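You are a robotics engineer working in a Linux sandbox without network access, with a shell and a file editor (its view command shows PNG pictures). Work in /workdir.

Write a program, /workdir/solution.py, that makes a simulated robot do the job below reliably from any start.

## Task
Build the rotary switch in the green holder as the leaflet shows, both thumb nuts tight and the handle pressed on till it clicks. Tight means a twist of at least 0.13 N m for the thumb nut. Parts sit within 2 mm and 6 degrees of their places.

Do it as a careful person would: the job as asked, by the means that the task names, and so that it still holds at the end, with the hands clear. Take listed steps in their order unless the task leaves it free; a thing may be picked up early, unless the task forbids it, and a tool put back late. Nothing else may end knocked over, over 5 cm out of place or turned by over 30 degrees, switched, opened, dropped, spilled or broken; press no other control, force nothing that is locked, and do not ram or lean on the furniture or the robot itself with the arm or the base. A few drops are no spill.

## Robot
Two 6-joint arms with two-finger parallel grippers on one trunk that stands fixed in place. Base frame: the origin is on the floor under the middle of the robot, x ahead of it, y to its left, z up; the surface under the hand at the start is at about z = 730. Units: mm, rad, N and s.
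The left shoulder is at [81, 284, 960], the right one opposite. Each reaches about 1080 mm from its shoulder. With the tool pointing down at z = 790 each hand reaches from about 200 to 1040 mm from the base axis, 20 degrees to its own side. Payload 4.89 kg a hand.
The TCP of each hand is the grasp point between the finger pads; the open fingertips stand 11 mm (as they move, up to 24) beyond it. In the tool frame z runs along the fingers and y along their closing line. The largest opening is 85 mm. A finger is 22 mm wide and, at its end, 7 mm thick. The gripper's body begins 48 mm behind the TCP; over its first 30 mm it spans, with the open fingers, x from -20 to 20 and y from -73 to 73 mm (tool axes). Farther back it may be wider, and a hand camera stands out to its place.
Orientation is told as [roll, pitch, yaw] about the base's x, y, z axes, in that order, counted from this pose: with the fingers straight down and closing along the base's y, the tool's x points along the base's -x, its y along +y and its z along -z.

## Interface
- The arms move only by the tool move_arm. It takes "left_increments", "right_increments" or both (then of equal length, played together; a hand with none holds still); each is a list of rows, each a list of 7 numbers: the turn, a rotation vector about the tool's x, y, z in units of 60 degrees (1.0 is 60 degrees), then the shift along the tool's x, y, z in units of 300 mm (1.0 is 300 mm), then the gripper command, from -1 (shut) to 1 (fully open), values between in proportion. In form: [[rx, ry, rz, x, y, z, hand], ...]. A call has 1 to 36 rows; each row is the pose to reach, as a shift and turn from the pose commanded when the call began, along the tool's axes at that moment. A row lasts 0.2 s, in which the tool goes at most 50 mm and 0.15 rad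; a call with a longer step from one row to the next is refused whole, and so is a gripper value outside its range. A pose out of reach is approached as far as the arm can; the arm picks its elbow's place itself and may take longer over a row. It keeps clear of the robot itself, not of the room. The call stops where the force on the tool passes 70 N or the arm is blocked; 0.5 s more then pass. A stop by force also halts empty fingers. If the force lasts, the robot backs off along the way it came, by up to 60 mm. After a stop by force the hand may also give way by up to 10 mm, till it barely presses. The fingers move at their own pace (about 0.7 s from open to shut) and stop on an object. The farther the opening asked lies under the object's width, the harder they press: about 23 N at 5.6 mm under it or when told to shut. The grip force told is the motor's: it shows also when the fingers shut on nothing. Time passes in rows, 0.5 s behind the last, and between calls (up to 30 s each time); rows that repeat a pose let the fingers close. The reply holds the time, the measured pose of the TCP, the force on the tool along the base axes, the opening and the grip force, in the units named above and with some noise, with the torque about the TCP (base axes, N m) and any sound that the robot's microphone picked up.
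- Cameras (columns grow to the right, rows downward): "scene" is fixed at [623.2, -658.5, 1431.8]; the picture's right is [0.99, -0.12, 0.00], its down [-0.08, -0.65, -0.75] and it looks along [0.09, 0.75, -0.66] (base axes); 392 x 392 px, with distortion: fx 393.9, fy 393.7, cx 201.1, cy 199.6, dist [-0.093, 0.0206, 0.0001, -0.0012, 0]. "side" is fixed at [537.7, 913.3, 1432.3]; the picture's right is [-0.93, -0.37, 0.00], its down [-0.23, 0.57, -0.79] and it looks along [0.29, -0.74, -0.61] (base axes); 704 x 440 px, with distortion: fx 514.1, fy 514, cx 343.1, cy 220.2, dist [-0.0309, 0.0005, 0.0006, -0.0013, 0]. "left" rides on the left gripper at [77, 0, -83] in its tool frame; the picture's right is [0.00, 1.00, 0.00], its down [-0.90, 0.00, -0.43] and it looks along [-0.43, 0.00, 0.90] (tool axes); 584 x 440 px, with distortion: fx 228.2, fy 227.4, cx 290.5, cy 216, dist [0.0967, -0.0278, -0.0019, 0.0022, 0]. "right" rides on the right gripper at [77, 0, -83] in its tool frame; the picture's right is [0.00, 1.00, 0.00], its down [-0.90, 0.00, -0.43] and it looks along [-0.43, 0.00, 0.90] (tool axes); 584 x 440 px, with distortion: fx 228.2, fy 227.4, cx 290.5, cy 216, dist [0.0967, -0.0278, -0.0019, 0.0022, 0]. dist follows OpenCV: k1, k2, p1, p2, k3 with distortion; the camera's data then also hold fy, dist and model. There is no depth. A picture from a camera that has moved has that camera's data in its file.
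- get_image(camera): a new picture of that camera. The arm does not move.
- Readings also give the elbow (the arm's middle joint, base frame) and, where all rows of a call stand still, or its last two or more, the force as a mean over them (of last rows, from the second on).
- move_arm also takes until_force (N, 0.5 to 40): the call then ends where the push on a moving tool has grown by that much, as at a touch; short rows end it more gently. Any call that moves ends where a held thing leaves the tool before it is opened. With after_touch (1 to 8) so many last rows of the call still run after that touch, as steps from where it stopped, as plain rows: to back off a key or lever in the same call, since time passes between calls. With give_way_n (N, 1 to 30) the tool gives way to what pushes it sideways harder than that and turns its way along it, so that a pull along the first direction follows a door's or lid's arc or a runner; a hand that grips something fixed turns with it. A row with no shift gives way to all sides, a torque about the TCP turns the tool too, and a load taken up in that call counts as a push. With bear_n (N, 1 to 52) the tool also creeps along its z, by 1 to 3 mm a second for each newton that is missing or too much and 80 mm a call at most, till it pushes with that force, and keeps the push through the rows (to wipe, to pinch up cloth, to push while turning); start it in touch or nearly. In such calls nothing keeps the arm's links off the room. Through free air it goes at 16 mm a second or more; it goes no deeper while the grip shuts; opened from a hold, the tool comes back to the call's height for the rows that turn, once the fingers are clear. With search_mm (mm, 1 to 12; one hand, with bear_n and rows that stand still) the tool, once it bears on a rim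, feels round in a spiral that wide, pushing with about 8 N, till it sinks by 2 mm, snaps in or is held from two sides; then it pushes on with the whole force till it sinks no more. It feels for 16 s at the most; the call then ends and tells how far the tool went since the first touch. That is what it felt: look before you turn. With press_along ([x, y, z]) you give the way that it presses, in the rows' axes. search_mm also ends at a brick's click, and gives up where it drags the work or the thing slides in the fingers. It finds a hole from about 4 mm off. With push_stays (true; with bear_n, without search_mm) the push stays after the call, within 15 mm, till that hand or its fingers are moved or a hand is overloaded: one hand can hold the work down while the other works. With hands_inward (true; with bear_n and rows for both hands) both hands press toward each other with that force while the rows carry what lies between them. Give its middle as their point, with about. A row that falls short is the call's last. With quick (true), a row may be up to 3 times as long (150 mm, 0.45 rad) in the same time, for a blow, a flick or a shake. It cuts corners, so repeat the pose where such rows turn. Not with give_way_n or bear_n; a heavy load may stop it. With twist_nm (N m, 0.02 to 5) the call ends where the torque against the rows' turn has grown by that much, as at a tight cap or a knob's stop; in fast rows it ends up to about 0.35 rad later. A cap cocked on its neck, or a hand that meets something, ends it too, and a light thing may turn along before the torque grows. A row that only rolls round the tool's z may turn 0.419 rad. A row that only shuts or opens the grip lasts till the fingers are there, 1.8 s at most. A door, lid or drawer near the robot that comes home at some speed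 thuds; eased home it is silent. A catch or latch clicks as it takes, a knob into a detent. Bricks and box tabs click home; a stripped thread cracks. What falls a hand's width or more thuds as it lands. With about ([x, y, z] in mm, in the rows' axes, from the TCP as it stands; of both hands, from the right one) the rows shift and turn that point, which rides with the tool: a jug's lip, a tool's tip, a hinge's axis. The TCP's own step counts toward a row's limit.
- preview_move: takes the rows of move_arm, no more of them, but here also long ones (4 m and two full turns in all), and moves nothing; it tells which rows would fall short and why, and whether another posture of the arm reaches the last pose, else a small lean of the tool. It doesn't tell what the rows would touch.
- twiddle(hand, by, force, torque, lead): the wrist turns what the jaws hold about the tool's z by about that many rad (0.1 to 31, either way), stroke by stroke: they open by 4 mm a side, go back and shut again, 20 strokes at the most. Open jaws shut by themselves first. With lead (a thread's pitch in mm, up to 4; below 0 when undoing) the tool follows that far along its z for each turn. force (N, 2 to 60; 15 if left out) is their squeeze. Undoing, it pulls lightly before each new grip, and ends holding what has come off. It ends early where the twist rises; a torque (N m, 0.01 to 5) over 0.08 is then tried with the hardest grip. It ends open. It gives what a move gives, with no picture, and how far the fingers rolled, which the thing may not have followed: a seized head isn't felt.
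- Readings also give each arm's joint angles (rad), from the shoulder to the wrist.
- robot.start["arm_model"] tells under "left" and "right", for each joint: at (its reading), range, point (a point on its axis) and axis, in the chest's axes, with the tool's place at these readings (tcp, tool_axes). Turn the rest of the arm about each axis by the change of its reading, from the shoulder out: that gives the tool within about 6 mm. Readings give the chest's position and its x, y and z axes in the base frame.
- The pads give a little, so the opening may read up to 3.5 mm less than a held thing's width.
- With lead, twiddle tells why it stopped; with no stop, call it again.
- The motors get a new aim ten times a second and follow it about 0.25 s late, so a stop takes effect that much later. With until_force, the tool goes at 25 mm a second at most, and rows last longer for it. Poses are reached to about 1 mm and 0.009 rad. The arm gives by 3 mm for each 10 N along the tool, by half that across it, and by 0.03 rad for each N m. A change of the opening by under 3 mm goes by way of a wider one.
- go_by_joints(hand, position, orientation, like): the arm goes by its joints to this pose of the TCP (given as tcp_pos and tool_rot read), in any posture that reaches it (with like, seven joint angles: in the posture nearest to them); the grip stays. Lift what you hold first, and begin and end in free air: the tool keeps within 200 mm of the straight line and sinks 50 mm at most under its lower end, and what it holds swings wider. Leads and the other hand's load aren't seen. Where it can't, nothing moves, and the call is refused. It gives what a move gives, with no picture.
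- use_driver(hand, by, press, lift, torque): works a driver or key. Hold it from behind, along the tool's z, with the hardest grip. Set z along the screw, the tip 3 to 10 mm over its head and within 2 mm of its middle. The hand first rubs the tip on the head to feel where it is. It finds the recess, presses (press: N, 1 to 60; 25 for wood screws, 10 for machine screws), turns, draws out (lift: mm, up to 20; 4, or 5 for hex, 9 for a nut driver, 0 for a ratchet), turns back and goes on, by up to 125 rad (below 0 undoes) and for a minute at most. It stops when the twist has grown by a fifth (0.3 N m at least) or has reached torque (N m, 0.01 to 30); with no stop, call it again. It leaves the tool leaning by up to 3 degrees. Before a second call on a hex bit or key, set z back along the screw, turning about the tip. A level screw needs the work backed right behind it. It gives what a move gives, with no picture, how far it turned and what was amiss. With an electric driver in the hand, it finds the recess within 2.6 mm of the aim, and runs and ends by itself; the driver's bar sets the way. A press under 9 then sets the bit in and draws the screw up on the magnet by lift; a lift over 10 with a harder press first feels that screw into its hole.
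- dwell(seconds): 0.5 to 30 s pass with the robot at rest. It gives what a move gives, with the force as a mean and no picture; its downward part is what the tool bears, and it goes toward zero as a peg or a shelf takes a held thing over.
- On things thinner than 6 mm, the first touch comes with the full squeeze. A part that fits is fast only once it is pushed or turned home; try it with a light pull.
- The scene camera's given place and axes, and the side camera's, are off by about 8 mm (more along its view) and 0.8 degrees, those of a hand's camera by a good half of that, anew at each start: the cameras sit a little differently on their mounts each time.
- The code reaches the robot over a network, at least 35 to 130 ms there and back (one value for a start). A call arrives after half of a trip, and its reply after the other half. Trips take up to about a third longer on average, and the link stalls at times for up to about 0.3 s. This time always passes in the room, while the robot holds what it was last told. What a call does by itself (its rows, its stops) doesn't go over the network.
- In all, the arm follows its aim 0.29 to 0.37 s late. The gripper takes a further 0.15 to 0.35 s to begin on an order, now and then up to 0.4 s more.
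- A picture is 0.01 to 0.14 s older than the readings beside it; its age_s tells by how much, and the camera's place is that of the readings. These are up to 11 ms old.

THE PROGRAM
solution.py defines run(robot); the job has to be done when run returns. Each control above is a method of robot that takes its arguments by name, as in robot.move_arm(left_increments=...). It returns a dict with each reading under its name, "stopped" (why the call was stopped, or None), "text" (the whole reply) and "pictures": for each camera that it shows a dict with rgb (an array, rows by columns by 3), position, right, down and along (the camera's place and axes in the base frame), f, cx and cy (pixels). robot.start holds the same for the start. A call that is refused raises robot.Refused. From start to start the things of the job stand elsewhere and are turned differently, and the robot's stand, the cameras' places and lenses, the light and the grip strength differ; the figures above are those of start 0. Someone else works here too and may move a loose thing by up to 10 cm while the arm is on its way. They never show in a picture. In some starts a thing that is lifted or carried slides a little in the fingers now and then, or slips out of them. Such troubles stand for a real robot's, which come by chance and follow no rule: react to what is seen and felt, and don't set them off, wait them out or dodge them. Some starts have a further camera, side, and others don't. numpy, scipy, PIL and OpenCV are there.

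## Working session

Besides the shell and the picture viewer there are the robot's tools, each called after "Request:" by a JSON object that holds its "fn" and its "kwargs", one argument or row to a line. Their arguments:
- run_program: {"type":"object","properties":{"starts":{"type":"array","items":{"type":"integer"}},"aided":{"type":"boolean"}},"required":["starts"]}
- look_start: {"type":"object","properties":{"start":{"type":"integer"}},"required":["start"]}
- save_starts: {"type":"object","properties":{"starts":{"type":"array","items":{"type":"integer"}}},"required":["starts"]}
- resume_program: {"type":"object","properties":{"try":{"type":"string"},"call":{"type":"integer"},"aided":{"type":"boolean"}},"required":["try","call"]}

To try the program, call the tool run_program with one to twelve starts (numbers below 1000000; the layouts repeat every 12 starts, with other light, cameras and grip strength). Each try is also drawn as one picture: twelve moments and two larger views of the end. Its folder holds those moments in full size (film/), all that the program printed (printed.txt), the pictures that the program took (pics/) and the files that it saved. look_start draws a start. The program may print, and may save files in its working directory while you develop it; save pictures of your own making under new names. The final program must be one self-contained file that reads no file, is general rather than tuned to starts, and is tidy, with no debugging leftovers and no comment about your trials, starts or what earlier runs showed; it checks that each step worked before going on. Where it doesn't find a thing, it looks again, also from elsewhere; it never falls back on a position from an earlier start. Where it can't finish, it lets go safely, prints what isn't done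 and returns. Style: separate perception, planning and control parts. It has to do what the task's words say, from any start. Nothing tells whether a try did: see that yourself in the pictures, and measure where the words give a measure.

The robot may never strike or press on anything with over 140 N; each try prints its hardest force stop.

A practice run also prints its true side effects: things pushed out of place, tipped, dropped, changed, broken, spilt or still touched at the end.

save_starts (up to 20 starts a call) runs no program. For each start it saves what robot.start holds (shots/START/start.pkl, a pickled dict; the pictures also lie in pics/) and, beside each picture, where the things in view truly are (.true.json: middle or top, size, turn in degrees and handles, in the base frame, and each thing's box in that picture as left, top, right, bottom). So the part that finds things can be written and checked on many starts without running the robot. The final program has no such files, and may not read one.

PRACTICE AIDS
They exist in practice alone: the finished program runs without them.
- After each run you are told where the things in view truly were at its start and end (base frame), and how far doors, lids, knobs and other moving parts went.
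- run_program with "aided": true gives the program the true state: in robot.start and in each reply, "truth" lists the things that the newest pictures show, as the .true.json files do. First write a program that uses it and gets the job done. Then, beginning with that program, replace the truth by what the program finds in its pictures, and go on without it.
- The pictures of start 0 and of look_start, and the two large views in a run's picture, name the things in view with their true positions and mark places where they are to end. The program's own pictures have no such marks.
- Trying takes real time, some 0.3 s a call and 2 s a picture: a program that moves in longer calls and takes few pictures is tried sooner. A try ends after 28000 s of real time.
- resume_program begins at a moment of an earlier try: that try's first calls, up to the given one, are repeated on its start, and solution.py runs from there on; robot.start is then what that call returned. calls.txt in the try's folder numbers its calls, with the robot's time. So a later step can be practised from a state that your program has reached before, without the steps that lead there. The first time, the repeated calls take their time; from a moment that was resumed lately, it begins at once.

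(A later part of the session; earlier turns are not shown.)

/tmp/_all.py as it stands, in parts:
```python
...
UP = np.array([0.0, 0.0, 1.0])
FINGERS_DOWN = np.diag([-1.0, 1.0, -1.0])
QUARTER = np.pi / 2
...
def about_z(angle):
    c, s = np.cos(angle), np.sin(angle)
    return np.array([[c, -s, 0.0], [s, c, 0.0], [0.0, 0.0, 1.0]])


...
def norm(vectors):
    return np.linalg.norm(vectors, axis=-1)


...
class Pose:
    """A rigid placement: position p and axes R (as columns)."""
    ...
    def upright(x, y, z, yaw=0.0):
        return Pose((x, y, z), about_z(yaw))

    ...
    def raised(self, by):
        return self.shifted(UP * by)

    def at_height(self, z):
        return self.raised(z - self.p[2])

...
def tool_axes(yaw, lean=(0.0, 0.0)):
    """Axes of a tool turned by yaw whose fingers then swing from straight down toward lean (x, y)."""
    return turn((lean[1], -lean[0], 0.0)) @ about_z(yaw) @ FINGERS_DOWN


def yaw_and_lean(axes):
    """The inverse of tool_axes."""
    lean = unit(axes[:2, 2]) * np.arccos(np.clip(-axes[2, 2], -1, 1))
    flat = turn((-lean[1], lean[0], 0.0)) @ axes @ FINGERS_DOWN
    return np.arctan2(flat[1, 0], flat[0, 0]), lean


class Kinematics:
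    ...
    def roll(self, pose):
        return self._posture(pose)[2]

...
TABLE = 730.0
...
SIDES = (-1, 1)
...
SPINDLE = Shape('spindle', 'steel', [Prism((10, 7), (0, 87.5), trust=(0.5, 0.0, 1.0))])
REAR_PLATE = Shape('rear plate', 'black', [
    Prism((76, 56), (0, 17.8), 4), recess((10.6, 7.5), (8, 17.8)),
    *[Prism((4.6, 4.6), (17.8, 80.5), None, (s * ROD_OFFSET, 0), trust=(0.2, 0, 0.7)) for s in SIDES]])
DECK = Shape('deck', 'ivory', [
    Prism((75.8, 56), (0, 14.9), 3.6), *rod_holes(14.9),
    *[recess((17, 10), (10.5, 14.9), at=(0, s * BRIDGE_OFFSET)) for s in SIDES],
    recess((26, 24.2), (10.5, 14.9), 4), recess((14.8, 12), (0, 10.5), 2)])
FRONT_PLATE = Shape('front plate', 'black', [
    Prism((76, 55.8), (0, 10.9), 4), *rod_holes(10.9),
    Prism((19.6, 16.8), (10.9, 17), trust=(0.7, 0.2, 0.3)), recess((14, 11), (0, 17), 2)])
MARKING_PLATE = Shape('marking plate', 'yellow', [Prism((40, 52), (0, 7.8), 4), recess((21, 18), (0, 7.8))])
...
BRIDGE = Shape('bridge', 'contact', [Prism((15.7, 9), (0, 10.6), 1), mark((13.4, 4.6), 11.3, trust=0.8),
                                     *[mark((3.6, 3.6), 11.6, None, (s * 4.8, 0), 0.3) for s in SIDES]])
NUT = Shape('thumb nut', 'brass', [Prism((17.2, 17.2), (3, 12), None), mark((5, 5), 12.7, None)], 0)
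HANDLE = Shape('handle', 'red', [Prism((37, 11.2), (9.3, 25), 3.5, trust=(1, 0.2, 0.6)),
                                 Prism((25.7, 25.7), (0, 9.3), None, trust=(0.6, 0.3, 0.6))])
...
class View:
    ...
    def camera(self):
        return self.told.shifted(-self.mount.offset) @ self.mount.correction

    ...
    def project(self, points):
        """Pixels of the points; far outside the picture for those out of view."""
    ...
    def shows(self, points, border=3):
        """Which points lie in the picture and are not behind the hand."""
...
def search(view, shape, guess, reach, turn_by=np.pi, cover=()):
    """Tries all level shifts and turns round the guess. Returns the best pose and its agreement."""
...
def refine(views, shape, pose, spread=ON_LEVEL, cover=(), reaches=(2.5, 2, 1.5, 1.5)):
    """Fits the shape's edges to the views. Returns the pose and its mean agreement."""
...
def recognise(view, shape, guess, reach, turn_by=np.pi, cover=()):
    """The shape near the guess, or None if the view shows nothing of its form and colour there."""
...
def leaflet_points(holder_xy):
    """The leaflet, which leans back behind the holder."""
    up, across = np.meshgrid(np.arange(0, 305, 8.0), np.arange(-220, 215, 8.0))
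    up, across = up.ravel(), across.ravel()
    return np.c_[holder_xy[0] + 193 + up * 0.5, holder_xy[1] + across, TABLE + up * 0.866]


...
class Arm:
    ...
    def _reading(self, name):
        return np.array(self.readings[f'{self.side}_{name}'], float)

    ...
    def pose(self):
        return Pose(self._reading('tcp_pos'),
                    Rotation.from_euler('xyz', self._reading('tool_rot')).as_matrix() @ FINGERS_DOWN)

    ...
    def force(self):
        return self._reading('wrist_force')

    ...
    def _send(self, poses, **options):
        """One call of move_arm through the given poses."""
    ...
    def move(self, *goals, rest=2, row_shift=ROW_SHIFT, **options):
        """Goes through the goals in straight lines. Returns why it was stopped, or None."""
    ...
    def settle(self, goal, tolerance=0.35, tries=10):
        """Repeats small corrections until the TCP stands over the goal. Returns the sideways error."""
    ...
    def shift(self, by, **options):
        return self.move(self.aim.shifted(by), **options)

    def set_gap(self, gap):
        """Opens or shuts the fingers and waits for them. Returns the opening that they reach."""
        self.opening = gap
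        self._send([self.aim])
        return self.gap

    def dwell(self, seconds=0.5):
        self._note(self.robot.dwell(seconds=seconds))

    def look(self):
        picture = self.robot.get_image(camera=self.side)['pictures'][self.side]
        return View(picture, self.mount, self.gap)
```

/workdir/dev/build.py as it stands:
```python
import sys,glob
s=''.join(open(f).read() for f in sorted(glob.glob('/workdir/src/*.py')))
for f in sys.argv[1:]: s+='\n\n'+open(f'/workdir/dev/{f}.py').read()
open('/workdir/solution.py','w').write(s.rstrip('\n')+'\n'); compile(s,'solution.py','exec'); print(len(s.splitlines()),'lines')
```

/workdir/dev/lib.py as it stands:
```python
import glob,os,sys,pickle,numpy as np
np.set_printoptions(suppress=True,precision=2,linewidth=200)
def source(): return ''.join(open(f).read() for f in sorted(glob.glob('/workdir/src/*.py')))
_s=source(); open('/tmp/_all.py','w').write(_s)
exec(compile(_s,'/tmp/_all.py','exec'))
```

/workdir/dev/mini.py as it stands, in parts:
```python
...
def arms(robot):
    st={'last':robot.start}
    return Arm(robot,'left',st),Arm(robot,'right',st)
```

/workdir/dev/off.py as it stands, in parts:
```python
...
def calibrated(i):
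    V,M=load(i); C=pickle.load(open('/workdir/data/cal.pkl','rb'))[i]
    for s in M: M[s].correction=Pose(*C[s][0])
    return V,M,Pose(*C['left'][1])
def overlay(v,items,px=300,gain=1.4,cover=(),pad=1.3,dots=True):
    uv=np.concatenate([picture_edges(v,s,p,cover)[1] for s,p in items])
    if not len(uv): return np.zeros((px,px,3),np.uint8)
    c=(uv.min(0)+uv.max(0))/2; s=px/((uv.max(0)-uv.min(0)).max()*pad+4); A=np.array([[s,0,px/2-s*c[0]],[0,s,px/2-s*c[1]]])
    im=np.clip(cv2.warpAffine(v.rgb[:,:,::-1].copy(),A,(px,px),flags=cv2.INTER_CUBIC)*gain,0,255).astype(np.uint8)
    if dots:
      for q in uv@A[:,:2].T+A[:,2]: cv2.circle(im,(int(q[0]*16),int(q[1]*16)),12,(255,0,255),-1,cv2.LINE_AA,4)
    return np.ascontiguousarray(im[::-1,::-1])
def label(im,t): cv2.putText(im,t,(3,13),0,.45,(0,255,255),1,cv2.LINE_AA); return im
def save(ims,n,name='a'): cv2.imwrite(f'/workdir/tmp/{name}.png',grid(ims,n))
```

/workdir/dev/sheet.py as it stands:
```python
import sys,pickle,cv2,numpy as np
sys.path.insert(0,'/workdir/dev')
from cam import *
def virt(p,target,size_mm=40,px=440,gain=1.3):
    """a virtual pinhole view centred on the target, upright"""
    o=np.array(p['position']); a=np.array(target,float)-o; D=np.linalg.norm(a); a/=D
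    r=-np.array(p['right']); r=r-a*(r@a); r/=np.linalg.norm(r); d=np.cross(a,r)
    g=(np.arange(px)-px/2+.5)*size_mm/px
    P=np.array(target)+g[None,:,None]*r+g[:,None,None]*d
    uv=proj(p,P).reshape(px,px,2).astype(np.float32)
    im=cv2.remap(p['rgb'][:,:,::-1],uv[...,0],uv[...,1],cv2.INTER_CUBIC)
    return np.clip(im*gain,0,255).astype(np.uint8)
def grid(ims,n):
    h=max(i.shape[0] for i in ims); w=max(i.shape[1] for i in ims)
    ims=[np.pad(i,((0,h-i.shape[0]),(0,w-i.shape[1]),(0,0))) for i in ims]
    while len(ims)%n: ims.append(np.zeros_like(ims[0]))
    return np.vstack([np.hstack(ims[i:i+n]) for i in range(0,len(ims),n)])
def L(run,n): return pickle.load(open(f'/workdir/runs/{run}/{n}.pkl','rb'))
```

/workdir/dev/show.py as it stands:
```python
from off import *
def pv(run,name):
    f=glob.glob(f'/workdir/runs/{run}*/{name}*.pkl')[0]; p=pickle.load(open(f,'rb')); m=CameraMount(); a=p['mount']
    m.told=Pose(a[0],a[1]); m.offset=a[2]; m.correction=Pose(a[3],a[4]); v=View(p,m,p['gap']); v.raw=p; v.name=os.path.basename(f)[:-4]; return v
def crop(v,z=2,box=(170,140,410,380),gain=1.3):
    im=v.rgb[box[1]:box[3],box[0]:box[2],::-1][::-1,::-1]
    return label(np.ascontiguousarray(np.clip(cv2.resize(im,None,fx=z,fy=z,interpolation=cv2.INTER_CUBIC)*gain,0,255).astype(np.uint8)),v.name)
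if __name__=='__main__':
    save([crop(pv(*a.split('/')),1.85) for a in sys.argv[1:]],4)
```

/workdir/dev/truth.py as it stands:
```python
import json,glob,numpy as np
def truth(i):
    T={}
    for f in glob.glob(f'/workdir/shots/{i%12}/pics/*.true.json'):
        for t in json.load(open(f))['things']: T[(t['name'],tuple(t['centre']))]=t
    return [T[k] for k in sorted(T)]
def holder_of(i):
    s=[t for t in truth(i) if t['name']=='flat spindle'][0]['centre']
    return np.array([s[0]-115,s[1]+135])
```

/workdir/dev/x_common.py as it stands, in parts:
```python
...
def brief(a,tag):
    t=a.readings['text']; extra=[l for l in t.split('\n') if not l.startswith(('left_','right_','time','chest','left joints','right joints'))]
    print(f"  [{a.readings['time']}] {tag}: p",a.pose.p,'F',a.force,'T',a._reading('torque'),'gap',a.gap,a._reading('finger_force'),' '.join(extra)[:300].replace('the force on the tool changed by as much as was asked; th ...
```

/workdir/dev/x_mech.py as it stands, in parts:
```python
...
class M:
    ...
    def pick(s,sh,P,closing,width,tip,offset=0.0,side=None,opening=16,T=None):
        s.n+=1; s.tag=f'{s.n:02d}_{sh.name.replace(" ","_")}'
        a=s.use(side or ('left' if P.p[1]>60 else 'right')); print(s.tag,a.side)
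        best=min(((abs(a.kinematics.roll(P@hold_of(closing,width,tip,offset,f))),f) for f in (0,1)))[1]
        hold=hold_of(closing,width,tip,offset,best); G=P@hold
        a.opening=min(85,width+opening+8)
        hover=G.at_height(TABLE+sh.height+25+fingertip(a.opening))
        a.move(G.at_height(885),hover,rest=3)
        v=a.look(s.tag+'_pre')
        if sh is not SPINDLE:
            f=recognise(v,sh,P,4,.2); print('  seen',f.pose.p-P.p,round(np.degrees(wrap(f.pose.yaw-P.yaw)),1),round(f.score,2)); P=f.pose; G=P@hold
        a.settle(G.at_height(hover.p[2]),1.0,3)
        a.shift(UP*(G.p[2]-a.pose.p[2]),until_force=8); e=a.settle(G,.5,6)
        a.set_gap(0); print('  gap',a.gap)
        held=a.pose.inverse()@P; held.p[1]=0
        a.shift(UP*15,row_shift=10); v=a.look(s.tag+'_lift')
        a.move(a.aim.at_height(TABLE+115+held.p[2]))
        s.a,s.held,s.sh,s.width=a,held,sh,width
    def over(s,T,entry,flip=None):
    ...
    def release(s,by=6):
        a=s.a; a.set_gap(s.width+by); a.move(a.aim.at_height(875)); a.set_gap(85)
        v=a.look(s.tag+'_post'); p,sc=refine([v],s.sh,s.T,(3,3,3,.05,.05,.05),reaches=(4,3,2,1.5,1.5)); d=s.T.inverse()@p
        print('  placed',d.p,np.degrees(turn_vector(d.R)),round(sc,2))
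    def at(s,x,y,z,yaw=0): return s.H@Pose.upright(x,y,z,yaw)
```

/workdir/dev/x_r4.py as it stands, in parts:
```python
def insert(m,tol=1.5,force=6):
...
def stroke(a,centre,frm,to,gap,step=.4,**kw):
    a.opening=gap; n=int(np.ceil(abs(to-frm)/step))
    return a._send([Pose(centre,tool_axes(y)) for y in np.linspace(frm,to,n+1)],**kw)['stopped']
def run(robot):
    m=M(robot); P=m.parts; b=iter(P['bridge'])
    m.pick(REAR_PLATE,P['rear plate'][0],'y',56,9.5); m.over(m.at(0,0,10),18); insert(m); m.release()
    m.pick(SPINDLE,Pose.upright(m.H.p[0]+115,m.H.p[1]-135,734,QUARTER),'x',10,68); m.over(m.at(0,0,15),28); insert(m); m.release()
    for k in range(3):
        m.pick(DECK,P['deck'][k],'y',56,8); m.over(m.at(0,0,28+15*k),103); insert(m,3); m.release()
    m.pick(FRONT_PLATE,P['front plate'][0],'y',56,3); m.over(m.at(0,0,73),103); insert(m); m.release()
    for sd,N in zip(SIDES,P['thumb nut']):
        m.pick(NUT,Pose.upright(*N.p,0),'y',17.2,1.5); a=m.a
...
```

View /workdir/tmp/a.png

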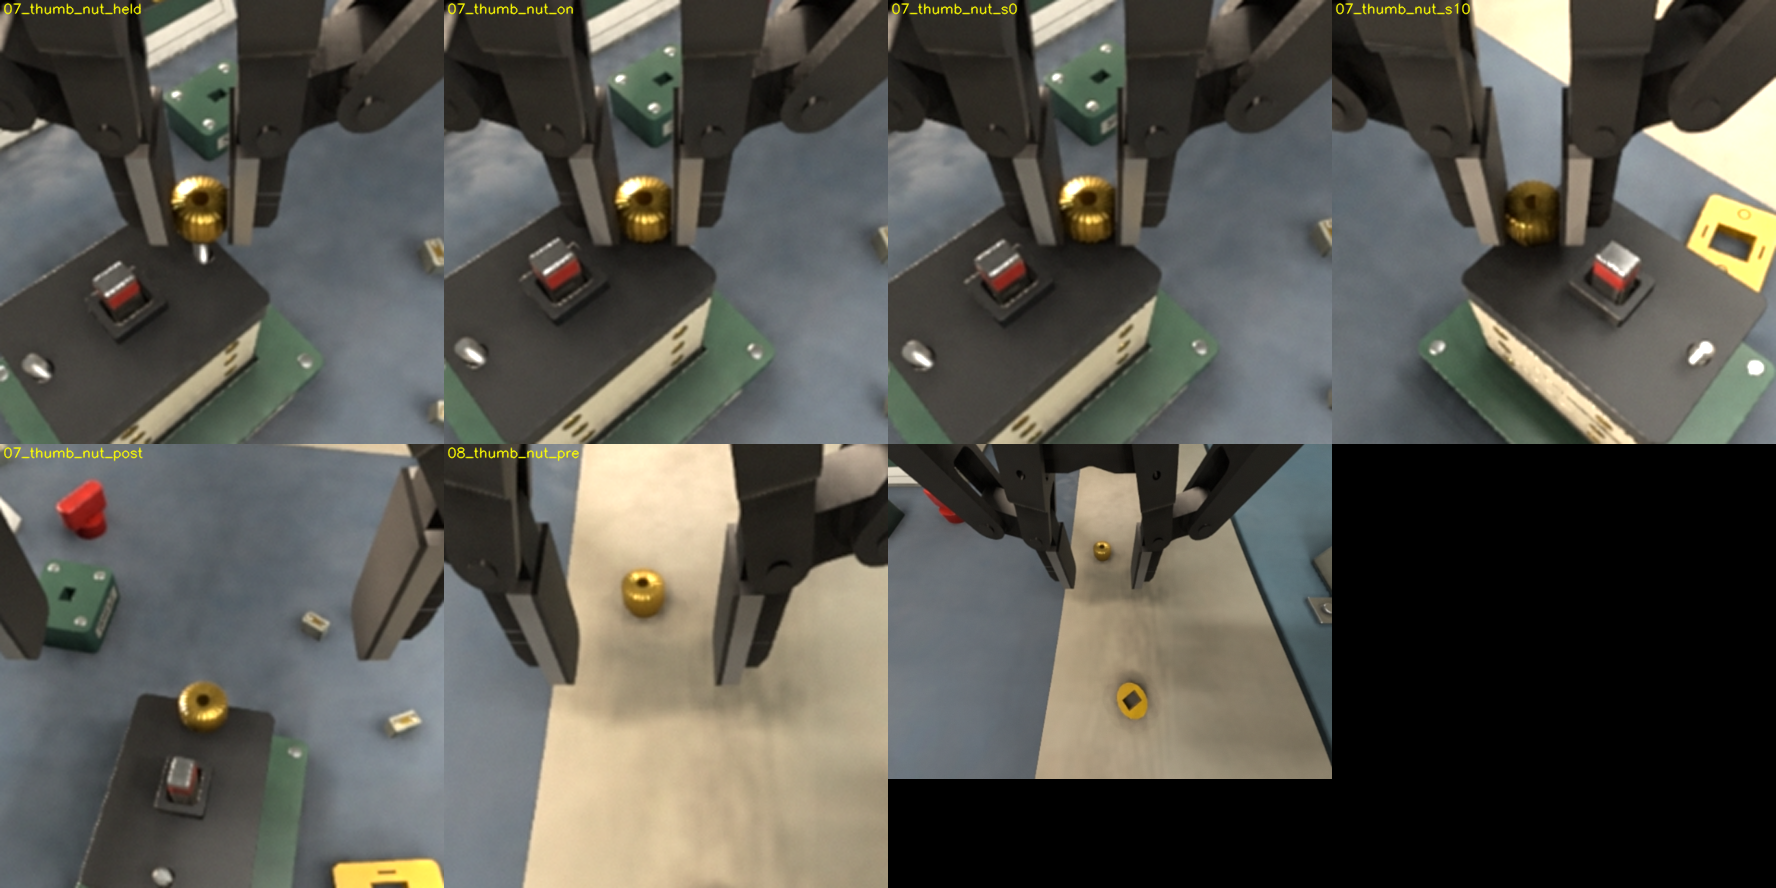

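```bash
cd /workdir/dev; grep -n dwell ../runs/012*/calls.txt; python - <<'E'
s=open('x_r4.py').read()
s=s[:s.index('def run(robot)')]
s+='''
def curve(a,c,y0,n,limit=.3):
    stroke(a,c,yaw_and_lean(a.aim.R)[0],y0,24); a.set_gap(0); y=y0
    for k in range(n):
        y-=.04; a._send([Pose(c,tool_axes(y))]*3); t=[a._reading('torque')[2]]
        for j in range(2): a.dwell(); t.append(a._reading('torque')[2])
        print('  curve',round(y-y0,2),round(yaw_and_lean(a.pose.R)[0]-y0,3),np.array(t),a.force,a.gap,[l for l in a.readings['text'].split('\\n') if 'sound' in l or 'heard' in l])
        if abs(np.mean(t))>limit: break
def run(robot):
    m=M(robot); P=m.parts; m.n=7; a=m.a=m.arms['right']; m.width=17.2; m.sh=NUT; m.tag='07'
    a.opening=0; brief(a,'start')
    curve(a,a.aim.p,-.71,30)
    m.T=m.at(-31,0,84); m.release(8)
    N=P['thumb nut'][1]
    a.move(Pose((N.p[0]+20,N.p[1],900),tool_axes(0))); v=a.look('find'); f=recognise(v,NUT,N,70); print(f.pose.p-N.p,f.score); N=f.pose
    for sd in (1,):
        m.pick(NUT,Pose.upright(*N.p,0),'y',17.2,1.5); a=m.a
        T=m.at(31*sd,0,89); T.R=about_z(QUARTER+.85)
        m.held=Pose(m.held.p,FINGERS_DOWN.T)
        m.over(T,91); print('  roll',a.kinematics.roll(a.pose))
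        a.settle(m.G.raised(3.5),.35,8)
        a.shift(UP*-10,until_force=4); brief(a,'nut down'); print('  rel',a.pose.p-m.G.p, a._reading('tool_rot'))
        y0=yaw_and_lean(a.aim.R)[0]; y1=y0-1.7; c=a.aim.p-UP*.5
        for k in range(30):
            st=stroke(a,c,y0,y1,0 if k==0 else 13.5); t=a._reading('torque')[2]; print(k,t,a.force,st,end='; ')
            if k>15 and abs(t)>.06: break
            stroke(a,c,y1,y0,24)
        curve(a,c,y0,30,.2)
        m.T=m.at(31*sd,0,84); m.release(8)
    m.pick(MARKING_PLATE,P['marking plate'][0],'y',52,2); m.over(m.at(0,0,84),103); insert(m); m.release()
    m.pick(HANDLE,P['handle'][0],'y',11.2,12); a=m.a; m.over(m.at(0,0,92,QUARTER),103)
    a.settle(m.G.raised(13),.35,8)
    for f in (5,10,15,20,25):
        a.shift(UP*-16,until_force=f); brief(a,'handle'); print('  rel',a.pose.p-m.G.p); a.look(m.tag+f'_f{f}')
        if 'click' in a.readings['text'] or a.force[2]>40: break
    a.shift(UP*2); m.release()
'''
open('x_r5.py','w').write(s)
E
python build.py x_common x_mech x_r5
```

```text
179:179 257.1 s dwell
182:182 268.2 s dwell
233:233 382.7 s dwell
236:236 391.3 s dwell
1013 lines
```

Request:
{"fn": "resume_program", "kwargs": {
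  "try": "012_start2",
  "call": 236
}}

```text
start 2: the program crashed; ended at 793 s after 292 calls; force stops 1, the hardest at 75 N; side effects: cam rear is still touched; cam deck is still touched; picture: runs/013_start2/film.png
truly, at the start (base frame, mm): rear plate middle [706.0, 354.0, 771.0], turned 150.0 degrees; flat spindle middle [755.0, -80.0, 778.0], turned -90.0 degrees; contact deck middle [573.0, 352.0, 737.0], turned 46.0 degrees; red cam middle [670.0, 199.0, 735.0], turned 89.0 degrees; contact bridge middle [563.0, -116.0, 735.0], turned -67.0 degrees; contact bridge middle [349.0, -163.0, 735.0], turned -50.0 degrees; contact deck middle [755.0, 41.0, 737.0], turned 13.0 degrees; yellow cam middle [583.0, -354.0, 735.0], turned 126.0 degrees; contact bridge middle [866.0, -223.0, 735.0], turned 52.0 degrees; contact bridge middle [595.0, -100.0, 735.0], turned 151.0 degrees; contact deck middle [831.0, 441.0, 737.0], turned 80.0 degrees; blue cam middle [537.0, -190.0, 735.0], turned 43.0 degrees; contact bridge middle [384.0, -251.0, 735.0], turned 59.0 degrees; contact bridge middle [537.0, -35.0, 735.0], turned -147.0 degrees; front plate middle [743.0, 202.0, 738.0], turned 161.0 degrees; marking plate middle [540.0, 67.0, 734.0], turned -75.0 degrees
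truly, at the end (base frame, mm): rear plate middle [587.0, 56.0, 757.0], turned 88.0 degrees; flat spindle middle [577.0, 56.0, 755.0], turned -92.0 degrees; contact deck middle [478.0, 51.0, 737.0], turned -81.0 degrees; red cam middle [670.0, 199.0, 735.0], turned 89.0 degrees; contact bridge middle [563.0, -116.0, 735.0], turned -67.0 degrees; contact bridge middle [349.0, -163.0, 735.0], turned -50.0 degrees; contact deck middle [674.0, 60.0, 755.0], turned 80.0 degrees; yellow cam middle [583.0, -354.0, 735.0], turned 126.0 degrees; contact bridge middle [866.0, -223.0, 735.0], turned 52.0 degrees; contact bridge middle [595.0, -100.0, 735.0], turned 151.0 degrees; contact deck middle [831.0, 441.0, 737.0], turned 80.0 degrees; blue cam middle [537.0, -190.0, 735.0], turned 43.0 degrees; contact bridge middle [384.0, -251.0, 735.0], turned 59.0 degrees; contact bridge middle [537.0, -35.0, 735.0], turned -147.0 degrees; front plate middle [743.0, 202.0, 738.0], turned 161.0 degrees; marking plate middle [540.0, 66.0, 734.0], turned -75.0 degrees
0. 0. 0.] [-0.9 -0.4  0.7] 0.1 []
  curve -0.56 -0.559 [ 0.   -0.05 -0.02] [ 0.1  1.  -0.2] 0.1 []
  curve -0.6 -0.604 [ 0.02  0.02 -0.01] [-0.3  0.1  0.2] 0.1 []
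  curve -0.64 -0.64 [ 0.01 -0.06  0.02] [-0.6  0.8 -0.2] 0.1 []
  curve -0.68 -0.679 [ 0.   -0.01 -0.01] [ 0.  -0.2  1. ] 0.1 []
  curve -0.72 -0.721 [ 0.    0.   -0.01] [ 0.1 -0.4  0.3] 0.1 []
  curve -0.76 -0.757 [ 0.01  0.01 -0.03] [ 0.2 -0.9 -0.2] 0.1 []
  curve -0.8 -0.801 [ 0.02  0.   -0.01] [-0.5 -0.1  0.5] 0.1 []
  curve -0.84 -0.838 [-0.02 -0.01  0.01] [ 0.3 -0.3  0.4] 0.1 []
  curve -0.88 -0.876 [ 0.    0.02 -0.01] [-0.4 -0.7 -0.3] 0.1 []
  curve -0.92 -0.921 [ 0.01  0.   -0.04] [-0.1 -0.6 -0.2] 0.1 []
  curve -0.96 -0.958 [-0.01 -0.01  0.  ] [0.3 0.1 0.2] 0.1 []
  curve -1.0 -0.996 [ 0.03  0.03 -0.01] [-1.2  0.1 -0.5] 0.1 []
  curve -1.04 -1.042 [-0.03 -0.02  0.  ] [ 0.2 -0.1  0.2] 0.1 []
  curve -1.08 -1.079 [ 0.03 -0.04  0.01] [-0.4  0.1 -0.5] 0.1 []
  curve -1.12 -1.122 [ 0.    0.03 -0.02] [ 0.7 -0.1 -0.4] 0.1 []
  curve -1.16 -1.159 [ 0.02 -0.03  0.01] [0.4 0.  0.8] 0.1 []
  curve -1.2 -1.197 [ 0.02 -0.01 -0.03] [-0.1  0.1  0.6] 0.1 []
  placed [-0.27  0.29 -0.93] [ 1.93 -0.16  0.03] -0.11
09_marking_plate left
  seen [ 0.   -0.29 -0.  ] -0.1 0.61
Traceback (most recent call last):
  File "solution.py", line 1007, in run
    m.pick(MARKING_PLATE,P['marking plate'][0],'y',52,2); m.over(m.at(0,0,84),103); insert(m); m.release()
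    ~~~~~~^^^^^^^^^^^^^^^^^^^^^^^^^^^^^^^^^^^^^^^^^^^^^^
  File "solution.py", line 928, in pick
    a.shift(UP*(G.p[2]-a.pose.p[2]),until_force=8); e=a.settle(G,.5,6)
                                                      ~~~~~~~~^^^^^^^^
  File "solution.py", line 853, in settle
    self._send([Pose(self.aim.p + error, goal.R)])
    ~~~~~~~~~~^^^^^^^^^^^^^^^^^^^^^^^^^^^^^^^^^^^^
  File "solution.py", line 820, in _send
    reply = self._note(self.robot.move_arm(**{f'{self.side}_increments': rows}, **options))
                       ~~~~~~~~~~~~~~~~~~~^^^^^^^^^^^^^^^^^^^^^^^^^^^^^^^^^^^^^^^^^^^^^^^^
Refused: row 1 steps farther than a row can; nothing moved
```

```bash
cd /workdir/dev; python - <<'E'
s=open('x_r5.py').read()
s=s[:s.index('def run(robot)')]
s+='''
def run(robot):
    m=M(robot); P=m.parts
    m.pick(REAR_PLATE,P['rear plate'][0],'y',56,9.5); m.over(m.at(0,0,10),18); insert(m); m.release()
    m.pick(SPINDLE,Pose.upright(m.H.p[0]+115,m.H.p[1]-135,734,QUARTER),'x',10,68); m.over(m.at(0,0,15),28); insert(m); m.release()
    for k in range(3):
        m.pick(DECK,P['deck'][k],'y',56,8); m.over(m.at(0,0,28+15*k),103); insert(m,3); m.release()
    m.pick(FRONT_PLATE,P['front plate'][0],'y',56,3); m.over(m.at(0,0,73),103); insert(m); m.release()
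    for sd,N in zip(SIDES,P['thumb nut']):
        m.pick(NUT,Pose.upright(*N.p,0),'y',17.2,1.5); a=m.a
        T=m.at(31*sd,0,89); T.R=about_z(QUARTER+.85)
        m.held=Pose(m.held.p,FINGERS_DOWN.T)
        m.over(T,91); print('  roll',a.kinematics.roll(a.pose))
        a.settle(m.G.raised(3.5),.35,8)
        a.shift(UP*-10,until_force=4); brief(a,'nut down'); print('  rel',a.pose.p-m.G.p, a._reading('tool_rot'))
        y0=yaw_and_lean(a.aim.R)[0]; y1=y0-1.7; c=a.aim.p-UP*.5
        for k in range(28):
            st=stroke(a,c,y0,y1,0 if k==0 else 13.5); t=a._reading('torque')[2]; print(k,t,a.force[2],st or '',end='; ')
            if k>15 and abs(t)>.07: break
            stroke(a,c,y1,y0,24)
        curve(a,c,y0,22,.2 if sd<0 else .5)
        m.T=m.at(31*sd,0,84); m.release(8)
    m.pick(MARKING_PLATE,P['marking plate'][0],'y',52,2); m.over(m.at(0,0,84),103); insert(m); m.release()
    m.pick(HANDLE,P['handle'][0],'y',11.2,12); a=m.a; m.over(m.at(0,0,92,QUARTER),103)
    a.settle(m.G.raised(13),.35,8)
    for f in (5,10,15,20,25):
        a.shift(UP*-16,until_force=f); brief(a,'handle'); print('  rel',a.pose.p-m.G.p); a.look(m.tag+f'_f{f}')
        if 'click' in a.readings['text'] or a.force[2]>40: break
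    a.shift(UP*2); m.release()
'''
open('x_r6.py','w').write(s)
s=open('x_mech.py').read()
s=s.replace("""            f=recognise(v,sh,P,4,.2); print""","""            f=recognise(v,sh,P,4,.2)
            if f is None:
                a.move(G.at_height(900)); f=recognise(a.look(s.tag+'_wide'),sh,P,100); print('  moved by',f.pose.p-P.p,f.score); s.n-=1
                return s.pick(sh,f.pose,closing,width,tip,offset,side,opening)
            print""")
open('x_mech.py','w').write(s)
E
python build.py x_common x_mech x_r6
```

```text
1018 lines
```

Request:
{"fn": "run_program", "kwargs": {
  "starts": [2]
}}

```text
start 2: the program crashed; ended at 797 s after 501 calls; force stops 1, the hardest at 70 N; side effects: cam spindle is still touched; picture: runs/014_start2/film.png
truly, at the start (base frame, mm): rear plate middle [706.0, 354.0, 771.0], turned 150.0 degrees; flat spindle middle [755.0, -80.0, 778.0], turned -90.0 degrees; contact deck middle [573.0, 352.0, 737.0], turned 46.0 degrees; red cam middle [670.0, 199.0, 735.0], turned 89.0 degrees; contact bridge middle [563.0, -116.0, 735.0], turned -67.0 degrees; contact bridge middle [349.0, -163.0, 735.0], turned -50.0 degrees; contact deck middle [755.0, 41.0, 737.0], turned 13.0 degrees; yellow cam middle [583.0, -354.0, 735.0], turned 126.0 degrees; contact bridge middle [866.0, -223.0, 735.0], turned 52.0 degrees; contact bridge middle [595.0, -100.0, 735.0], turned 151.0 degrees; contact deck middle [831.0, 441.0, 737.0], turned 80.0 degrees; blue cam middle [537.0, -190.0, 735.0], turned 43.0 degrees; contact bridge middle [384.0, -251.0, 735.0], turned 59.0 degrees; contact bridge middle [537.0, -35.0, 735.0], turned -147.0 degrees; front plate middle [743.0, 202.0, 738.0], turned 161.0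 degrees; marking plate middle [540.0, 67.0, 734.0], turned -75.0 degrees
truly, at the end (base frame, mm): rear plate middle [640.0, 55.0, 781.0], turned 90.0 degrees; flat spindle middle [639.0, 55.0, 789.0], turned -90.0 degrees; contact deck middle [639.0, 55.0, 765.0], turned -90.0 degrees; red cam middle [670.0, 199.0, 735.0], turned 89.0 degrees; contact bridge middle [563.0, -116.0, 735.0], turned -67.0 degrees; contact bridge middle [349.0, -163.0, 735.0], turned -50.0 degrees; contact deck middle [640.0, 55.0, 780.0], turned 90.0 degrees; yellow cam middle [583.0, -354.0, 735.0], turned 126.0 degrees; contact bridge middle [866.0, -223.0, 735.0], turned 52.0 degrees; contact bridge middle [595.0, -100.0, 735.0], turned 151.0 degrees; contact deck middle [640.0, 55.0, 795.0], turned -90.0 degrees; blue cam middle [537.0, -190.0, 735.0], turned 43.0 degrees; contact bridge middle [384.0, -251.0, 735.0], turned 59.0 degrees; contact bridge middle [537.0, -35.0, 735.0], turned -147.0 degrees; front plate middle [640.0, 54.0, 811.0], turned 90.0 degrees; marking plate middle [540.0, 66.0, 734.0], turned -75.0 degrees
 [ 0.   -0.   -0.45] -0.05
  settled 7 [-0.49 -0.2  -1.95]
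  [722.0] down: p [639.7  53.8 857. ] F [ 0.  -0.8  1.9] T [-0.01  0.03  0.  ] gap 0.0 24.1 stops so far: 1, the hardest at 70 N stopped in row 1 (left hand): force
  rel [-0.01 -0.2  22.75]
  [739.2] search: p [638.3  56.1 857.1] F [-0.6 -0.8  9.5] T [ 0.   -0.02 -0.02] gap 0.0 23.8 the left tool went since the first touch: [-0.8, 2.4, 0.0] stops so far: 1, the hardest at 70 N
  rel [-1.41  2.1  22.85]
  [740.3] down2: p [638.6  56.4 857.2] F [ 0.2 -1.2  2. ] T [-0.01  0.    0.02] gap 0.0 23.7 stops so far: 1, the hardest at 70 N stopped in row 1 (left hand): force
  rel [-1.11  2.4  22.95]
  settled 7 [ 0.61  0.4  -2.05]
  [749.9] down: p [641.8  54.  857. ] F [ 0.4 -0.6  4.9] T [ 0.03 -0.02  0.  ] gap 0.0 24.3 stops so far: 1, the hardest at 70 N stopped in row 1 (left hand): force
  rel [ 2.09  0.   22.75]
  [767.0] search: p [642.4  56.1 856.9] F [-0.6 -0.6 10.3] T [-0.02  0.02  0.02] gap 0.0 24.2 the left tool went since the first touch: [0.7, 2.1, 0.0] stops so far: 1, the hardest at 70 N
  rel [ 2.69  2.1  22.65]
  [768.2] down2: p [641.6  56.3 857.2] F [ 1.1 -1.5  2.5] T [-0.05  0.02  0.01] gap 0.0 24.1 stops so far: 1, the hardest at 70 N stopped in row 1 (left hand): force
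  rel [ 1.89  2.3  22.95]
  settled 7 [-0.29  0.5  -2.05]
  [777.9] down: p [640.3  54.3 857. ] F [-0.3  0.1  2.2] T [ 0.   -0.01 -0.01] gap 0.0 24.5 stops so far: 1, the hardest at 70 N stopped in row 1 (left hand): force
  rel [ 0.59  0.3  22.75]
  [795.0] search: p [637.4  53.9 856.9] F [ 0.1 -0.6  6.3] T [-0.01  0.02  0.02] gap 0.0 23.6 the left tool went since the first touch: [-1.9, -0.2, -0.1] stops so far: 1, the hardest at 70 N
  rel [-2.31 -0.1  22.65]
  [796.1] down2: p [637.9  54.  857.2] F [0.8 0.6 1.8] T [ 0.02  0.03 -0.02] gap 0.0 23.7 stops so far: 1, the hardest at 70 N stopped in row 1 (left hand): force
  rel [-1.81  0.   22.95]
Traceback (most recent call last):
  File "solution.py", line 1012, in run
    m.pick(MARKING_PLATE,P['marking plate'][0],'y',52,2); m.over(m.at(0,0,84),103); insert(m); m.release()
                                                                                    ~~~~~~^^^
  File "solution.py", line 977, in insert
    raise Trouble('no')
<run_path>.Trouble: no
```

```bash
cd /workdir; cut -c1-700 runs/014*/printed.txt | sed -n '/07_thumb/,/settled 7 \[-0.49/p'; grep -n -i "moved" runs/014*/printed.txt; cd dev; python show.py 014/07*post 014/08*post 014/09*pre 014/09*lift
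```

```text
07_thumb_nut right
  seen [-0.43  1.84 -0.  ] -1.1 0.71
  gap 16.8
  held expected [ 0.08  0.   26.2 ] seen [-0.53  0.34 26.2 ] [-0.  0. -0.] 0.52
  roll -1.1940141134726097
  [263.5] nut down: p [640.3  23.8 844.8] F [-0.8  0.5  1.4] T [ 0.   -0.03  0.01] gap 16.8 33.7 stopped in row 2 (right hand): force
  rel [ 0.12 -0.15 -0.4 ] [-0.    0.   -0.72]
0 -0.01 0.6 ; 1 0.03 0.0 ; 2 0.03 1.0 ; 3 0.02 0.3 ; 4 0.03 0.1 ; 5 -0.01 -1.4 ; 6 -0.01 0.9 ; 7 -0.03 0.6 ; 8 0.02 0.3 ; 9 0.05 0.2 ; 10 0.04 0.3 ; 11 0.04 0.3 ; 12 0.03 1.7 ; 13 -0.06 -0.1 ; 14 0.01 0.0 ; 15 0.0 1.1 ; 16 0.06 0.5 ; 17 0.0 0.7 ; 18 -0.03 0.4 ; 19 0.02 0.3 ; 20 0.04 0.9 ; 21 0.0 0.2 ; 22 0.02 3.5 ; 23 0.08 -0.7 ;   curve -0.04 -0.037 [-0.05 -0.03 -0.04] [ 1.7  1.3 -0.5] 16.7 []
  curve -0.08 -0.075 [0.03 0.05 0.01] [-0.6  1.   0.5] 16.7 []
  curve -0.12 -0.119 [0.05 0.05 0.03] [-2.6 -2.1 -0.3] 16.7 []
  curve -0.16 -0.159 [0.07 0.09 0.03] [-1.4 -2.6  1.4] 16.7 []
  curve -0.2 -0.199 [0.07 0.01 0.01] [-0.4 -1.2  2. ] 16.7 []
  curve -0.24 -0.238 [0.09 0.04 0.01] [ 0.4 -1.   2.9] 16.7 []
  curve -0.28 -0.278 [0.08 0.07 0.06] [-1.4 -0.9 -0.9] 16.4 []
  curve -0.32 -0.318 [0.08 0.06 0.07] [ 0.2 -0.6 -0.2] 16.4 []
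  curve -0.36 -0.355 [0.13 0.11 0.11] [-0.7 -0.6 -0.2] 16.4 []
  curve -0.4 -0.398 [0.09 0.02 0.02] [ 0.1 -0.7  0.1] 16.9 []
  curve -0.44 -0.44 [0.12 0.06 0.05] [-0.9 -0.6 -0.1] 16.9 []
  curve -0.48 -0.475 [0.12 0.06 0.06] [-0.9  0.6  0.2] 16.9 []
  curve -0.52 -0.517 [0.11 0.06 0.05] [-1.2  0.5  0.2] 16.9 []
  curve -0.56 -0.559 [0.1  0.06 0.07] [-0.9  0.1 -0.1] 16.9 []
  curve -0.6 -0.599 [0.12 0.06 0.08] [-0.3 -0.3  0.5] 16.9 []
  curve -0.64 -0.635 [0.18 0.07 0.03] [ 0.  -0.6  0.1] 16.9 []
  curve -0.68 -0.677 [0.14 0.06 0.06] [-0.1 -0.1  2.7] 16.9 []
  curve -0.72 -0.714 [0.13 0.08 0.08] [-0.7 -0.4  3.7] 16.9 []
  curve -0.76 -0.758 [0.15 0.09 0.08] [-1.2 -1.6  1.5] 16.9 []
  curve -0.8 -0.796 [0.15 0.11 0.1 ] [-1.3 -0.1 -0.4] 16.9 []
  curve -0.84 -0.838 [0.09 0.11 0.08] [-0.5  0.6  0.9] 16.9 []
  curve -0.88 -0.878 [0.18 0.06 0.07] [0.1 0.2 0.1] 16.9 []
  placed [ 0.07  0.07 -0.47] [-0.18 -3.71  0.02] 0.67
08_thumb_nut right
  seen [-0.21  0.01  0.  ] 1.6 0.64
  gap 17.8
  held expected [-0.31  0.   25.8 ] seen [-0.97  0.24 25.8 ] [-0.  0. -0.] 0.5
  roll -1.2619559984462099
  [489.8] nut down: p [640.   85.9 844.3] F [0.2 0.1 1. ] T [ 0.01 -0.02 -0.02] gap 17.8 33.7 stopped in row 2 (right hand): force
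  rel [ 0.09 -0.31 -0.5 ] [ 0.   -0.   -0.72]
0 0.0 -0.2 ; 1 0.02 -2.9 ; 2 0.02 2.4 ; 3 -0.01 -0.4 ; 4 0.01 0.3 ; 5 0.02 -0.3 ; 6 0.01 1.9 ; 7 -0.02 0.5 ; 8 0.0 -0.5 ; 9 0.02 0.1 ; 10 0.0 0.2 ; 11 -0.01 2.7 ; 12 -0.06 0.4 ; 13 0.03 -2.2 ; 14 -0.02 -0.5 ; 15 0.02 0.1 ; 16 0.01 0.4 ; 17 0.01 0.1 ; 18 0.0 0.6 ; 19 -0.03 -0.2 ; 20 0.0 -0.1 ; 21 0.02 -0.2 ; 22 0.02 -0.1 ; 23 0.08 -0.9 ;   curve -0.04 -0.039 [ 0.07 -0.02  0.  ] [ 0.5 -0.1 -0.5] 16.8 []
  curve -0.08 -0.079 [0.07 0.04 0.03] [-1.3 -2.4  0. ] 16.8 []
  curve -0.12 -0.119 [0.05 0.04 0.02] [-0.3 -0.8 -0.4] 16.8 []
  curve -0.16 -0.161 [0.05 0.05 0.03] [-0.8  0.1  0.3] 16.8 []
  curve -0.2 -0.197 [0.07 0.04 0.01] [-1.1 -0.7 -2.2] 16.6 []
  curve -0.24 -0.242 [0.11 0.04 0.07] [-0.2  0.   0.1] 16.6 []
  curve -0.28 -0.276 [0.1  0.04 0.04] [ 0.5 -0.5 -0.2] 16.6 []
  curve -0.32 -0.319 [0.11 0.08 0.03] [0.3 0.9 0.1] 16.6 []
  curve -0.36 -0.358 [0.09 0.02 0.08] [0.5 0.6 1.5] 16.6 []
  curve -0.4 -0.396 [0.1  0.08 0.03] [-0.6  0.8  0.5] 17.0 []
  curve -0.44 -0.44 [0.11 0.05 0.02] [-0.6  2.1 -0.4] 17.0 []
  curve -0.48 -0.478 [0.09 0.05 0.05] [-0.5  2.2 -0.2] 17.0 []
  curve -0.52 -0.515 [0.08 0.04 0.07] [-0.3  0.8  0.2] 17.0 []
  curve -0.56 -0.559 [0.15 0.07 0.09] [ 0.2  0.1 -0.1] 17.0 []
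  curve -0.6 -0.601 [0.11 0.09 0.06] [0.4 0.1 0.3] 17.0 []
  curve -0.64 -0.635 [0.16 0.08 0.07] [ 0.8 -2.  -0.9] 17.0 []
  curve -0.68 -0.678 [0.14 0.07 0.1 ] [ 1.8  1.3 -0.2] 17.0 []
  curve -0.72 -0.716 [0.21 0.12 0.07] [ 0.5 -0.1 -0.1] 17.0 []
  curve -0.76 -0.76 [0.17 0.09 0.04] [0.7 0.1 2.9] 17.0 []
  curve -0.8 -0.801 [0.18 0.13 0.08] [0.5 0.2 0.3] 17.0 []
  curve -0.84 -0.834 [0.18 0.09 0.11] [0.4 0.8 0. ] 17.0 []
  curve -0.88 -0.876 [0.22 0.1  0.14] [2.7 1.3 0.3] 17.0 []
  placed [1.28 0.22 2.32] [ 1.68 -2.16  0.02] 0.7
09_marking_plate left
  seen [ 0.11 -0.28  0.  ] -0.0 0.75
  gap 56.7
  held expected [ 1.01  0.   20.25] seen [ 1.33  0.3  20.26] [ 0.   -0.   -0.45] -0.05
  settled 7 [-0.49 -0.2  -1.95]
```

View /workdir/tmp/a.png

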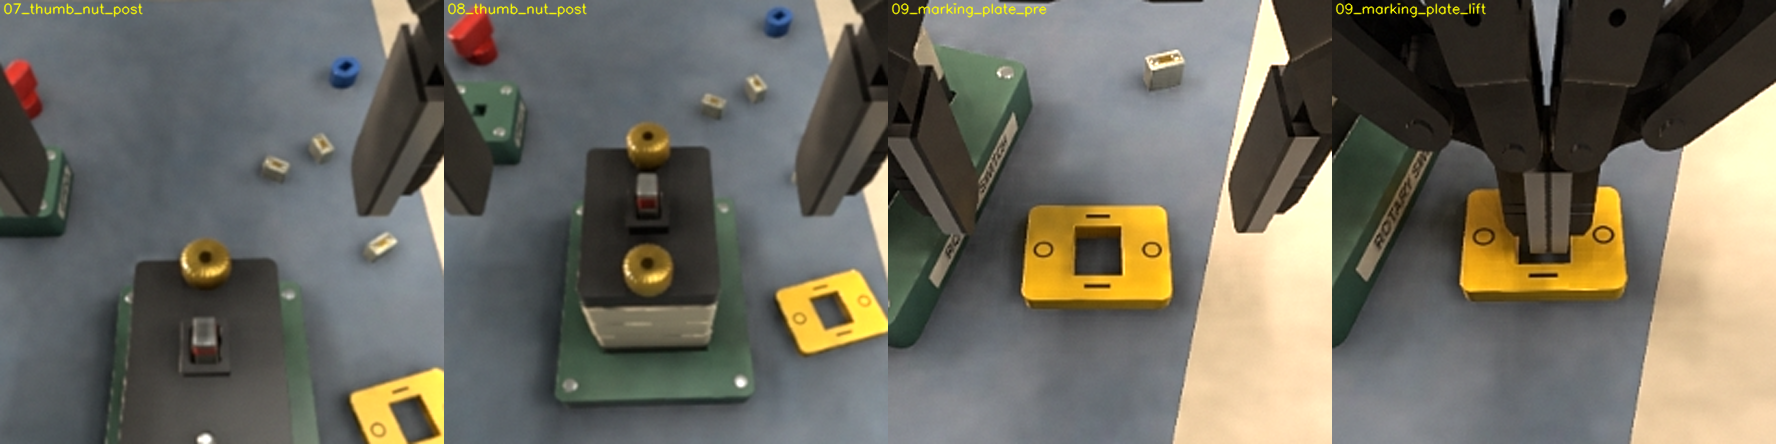

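```bash
cd /workdir/dev; cat > t_br.py <<'E'
from off import *
ims=[]
for i in (0,2,5,7,8,10):
    V,M,H=calibrated(i)
    for t in truth(i):
        if t['name']!='contact bridge': continue
        P=Pose.upright(*t['centre'][:2],TABLE,np.radians(t['yaw']))
        vs=sorted([v for n,v in V.items() if n.startswith('sur') and v.shows(P.p[None]+UP*5,15)[0]],key=lambda v:norm(v.camera.p-P.p))[:2]
        for v in vs:
            p,s=search(v,BRIDGE,P,2,.05); p,s=refine([v],BRIDGE,p)
            ims.append(label(overlay(v,[(BRIDGE,p)],140,1.2,pad=1.8,dots=False),f'{i} {s:.2f} {norm(v.camera.p-P.p):.0f}'))
save(ims,12)
E
python t_br.py
```

```text
(no output)
```

View /workdir/tmp/a.png

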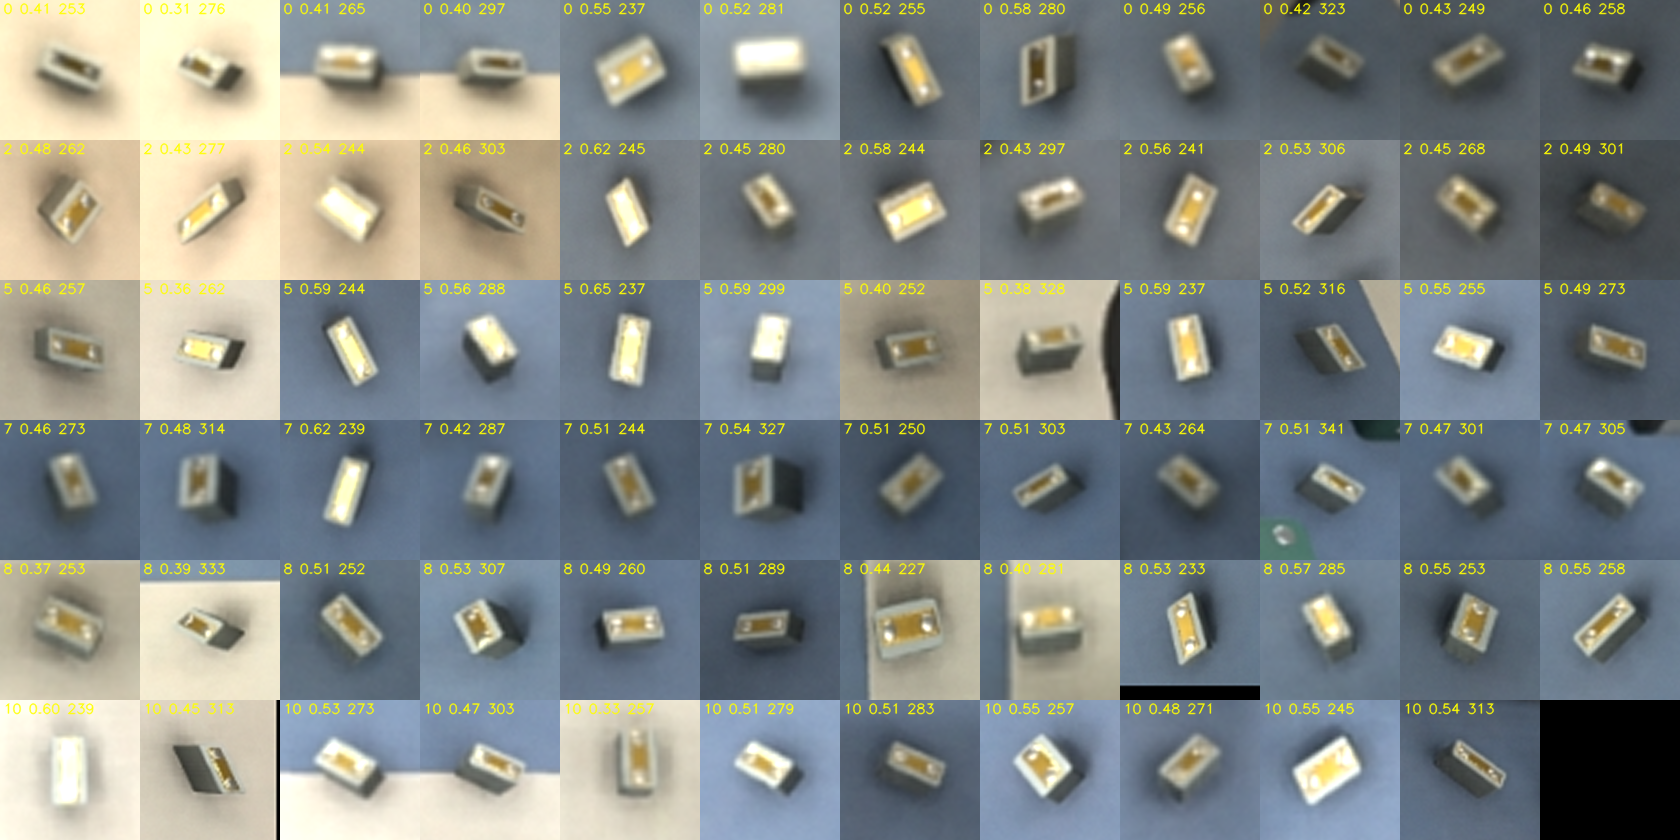

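```bash
cd /workdir/dev; python - <<'E'
from off import *
ims=[]
for i in (0,2,10):
    V,M,H=calibrated(i)
    for n in ('over_left','over_right','scene'):
        v=V[n]; im=v.rgb[:,:,::-1].astype(np.uint8).copy()
        for q in v.project(leaflet_points(H.p)[::7]): cv2.circle(im,tuple(q.astype(int)),1,(255,0,255),-1)
        ims.append(cv2.resize(im[::-1,::-1] if n!='scene' else im,(584,440)))
save(ims,3)
E
```

```text
(no output)
```

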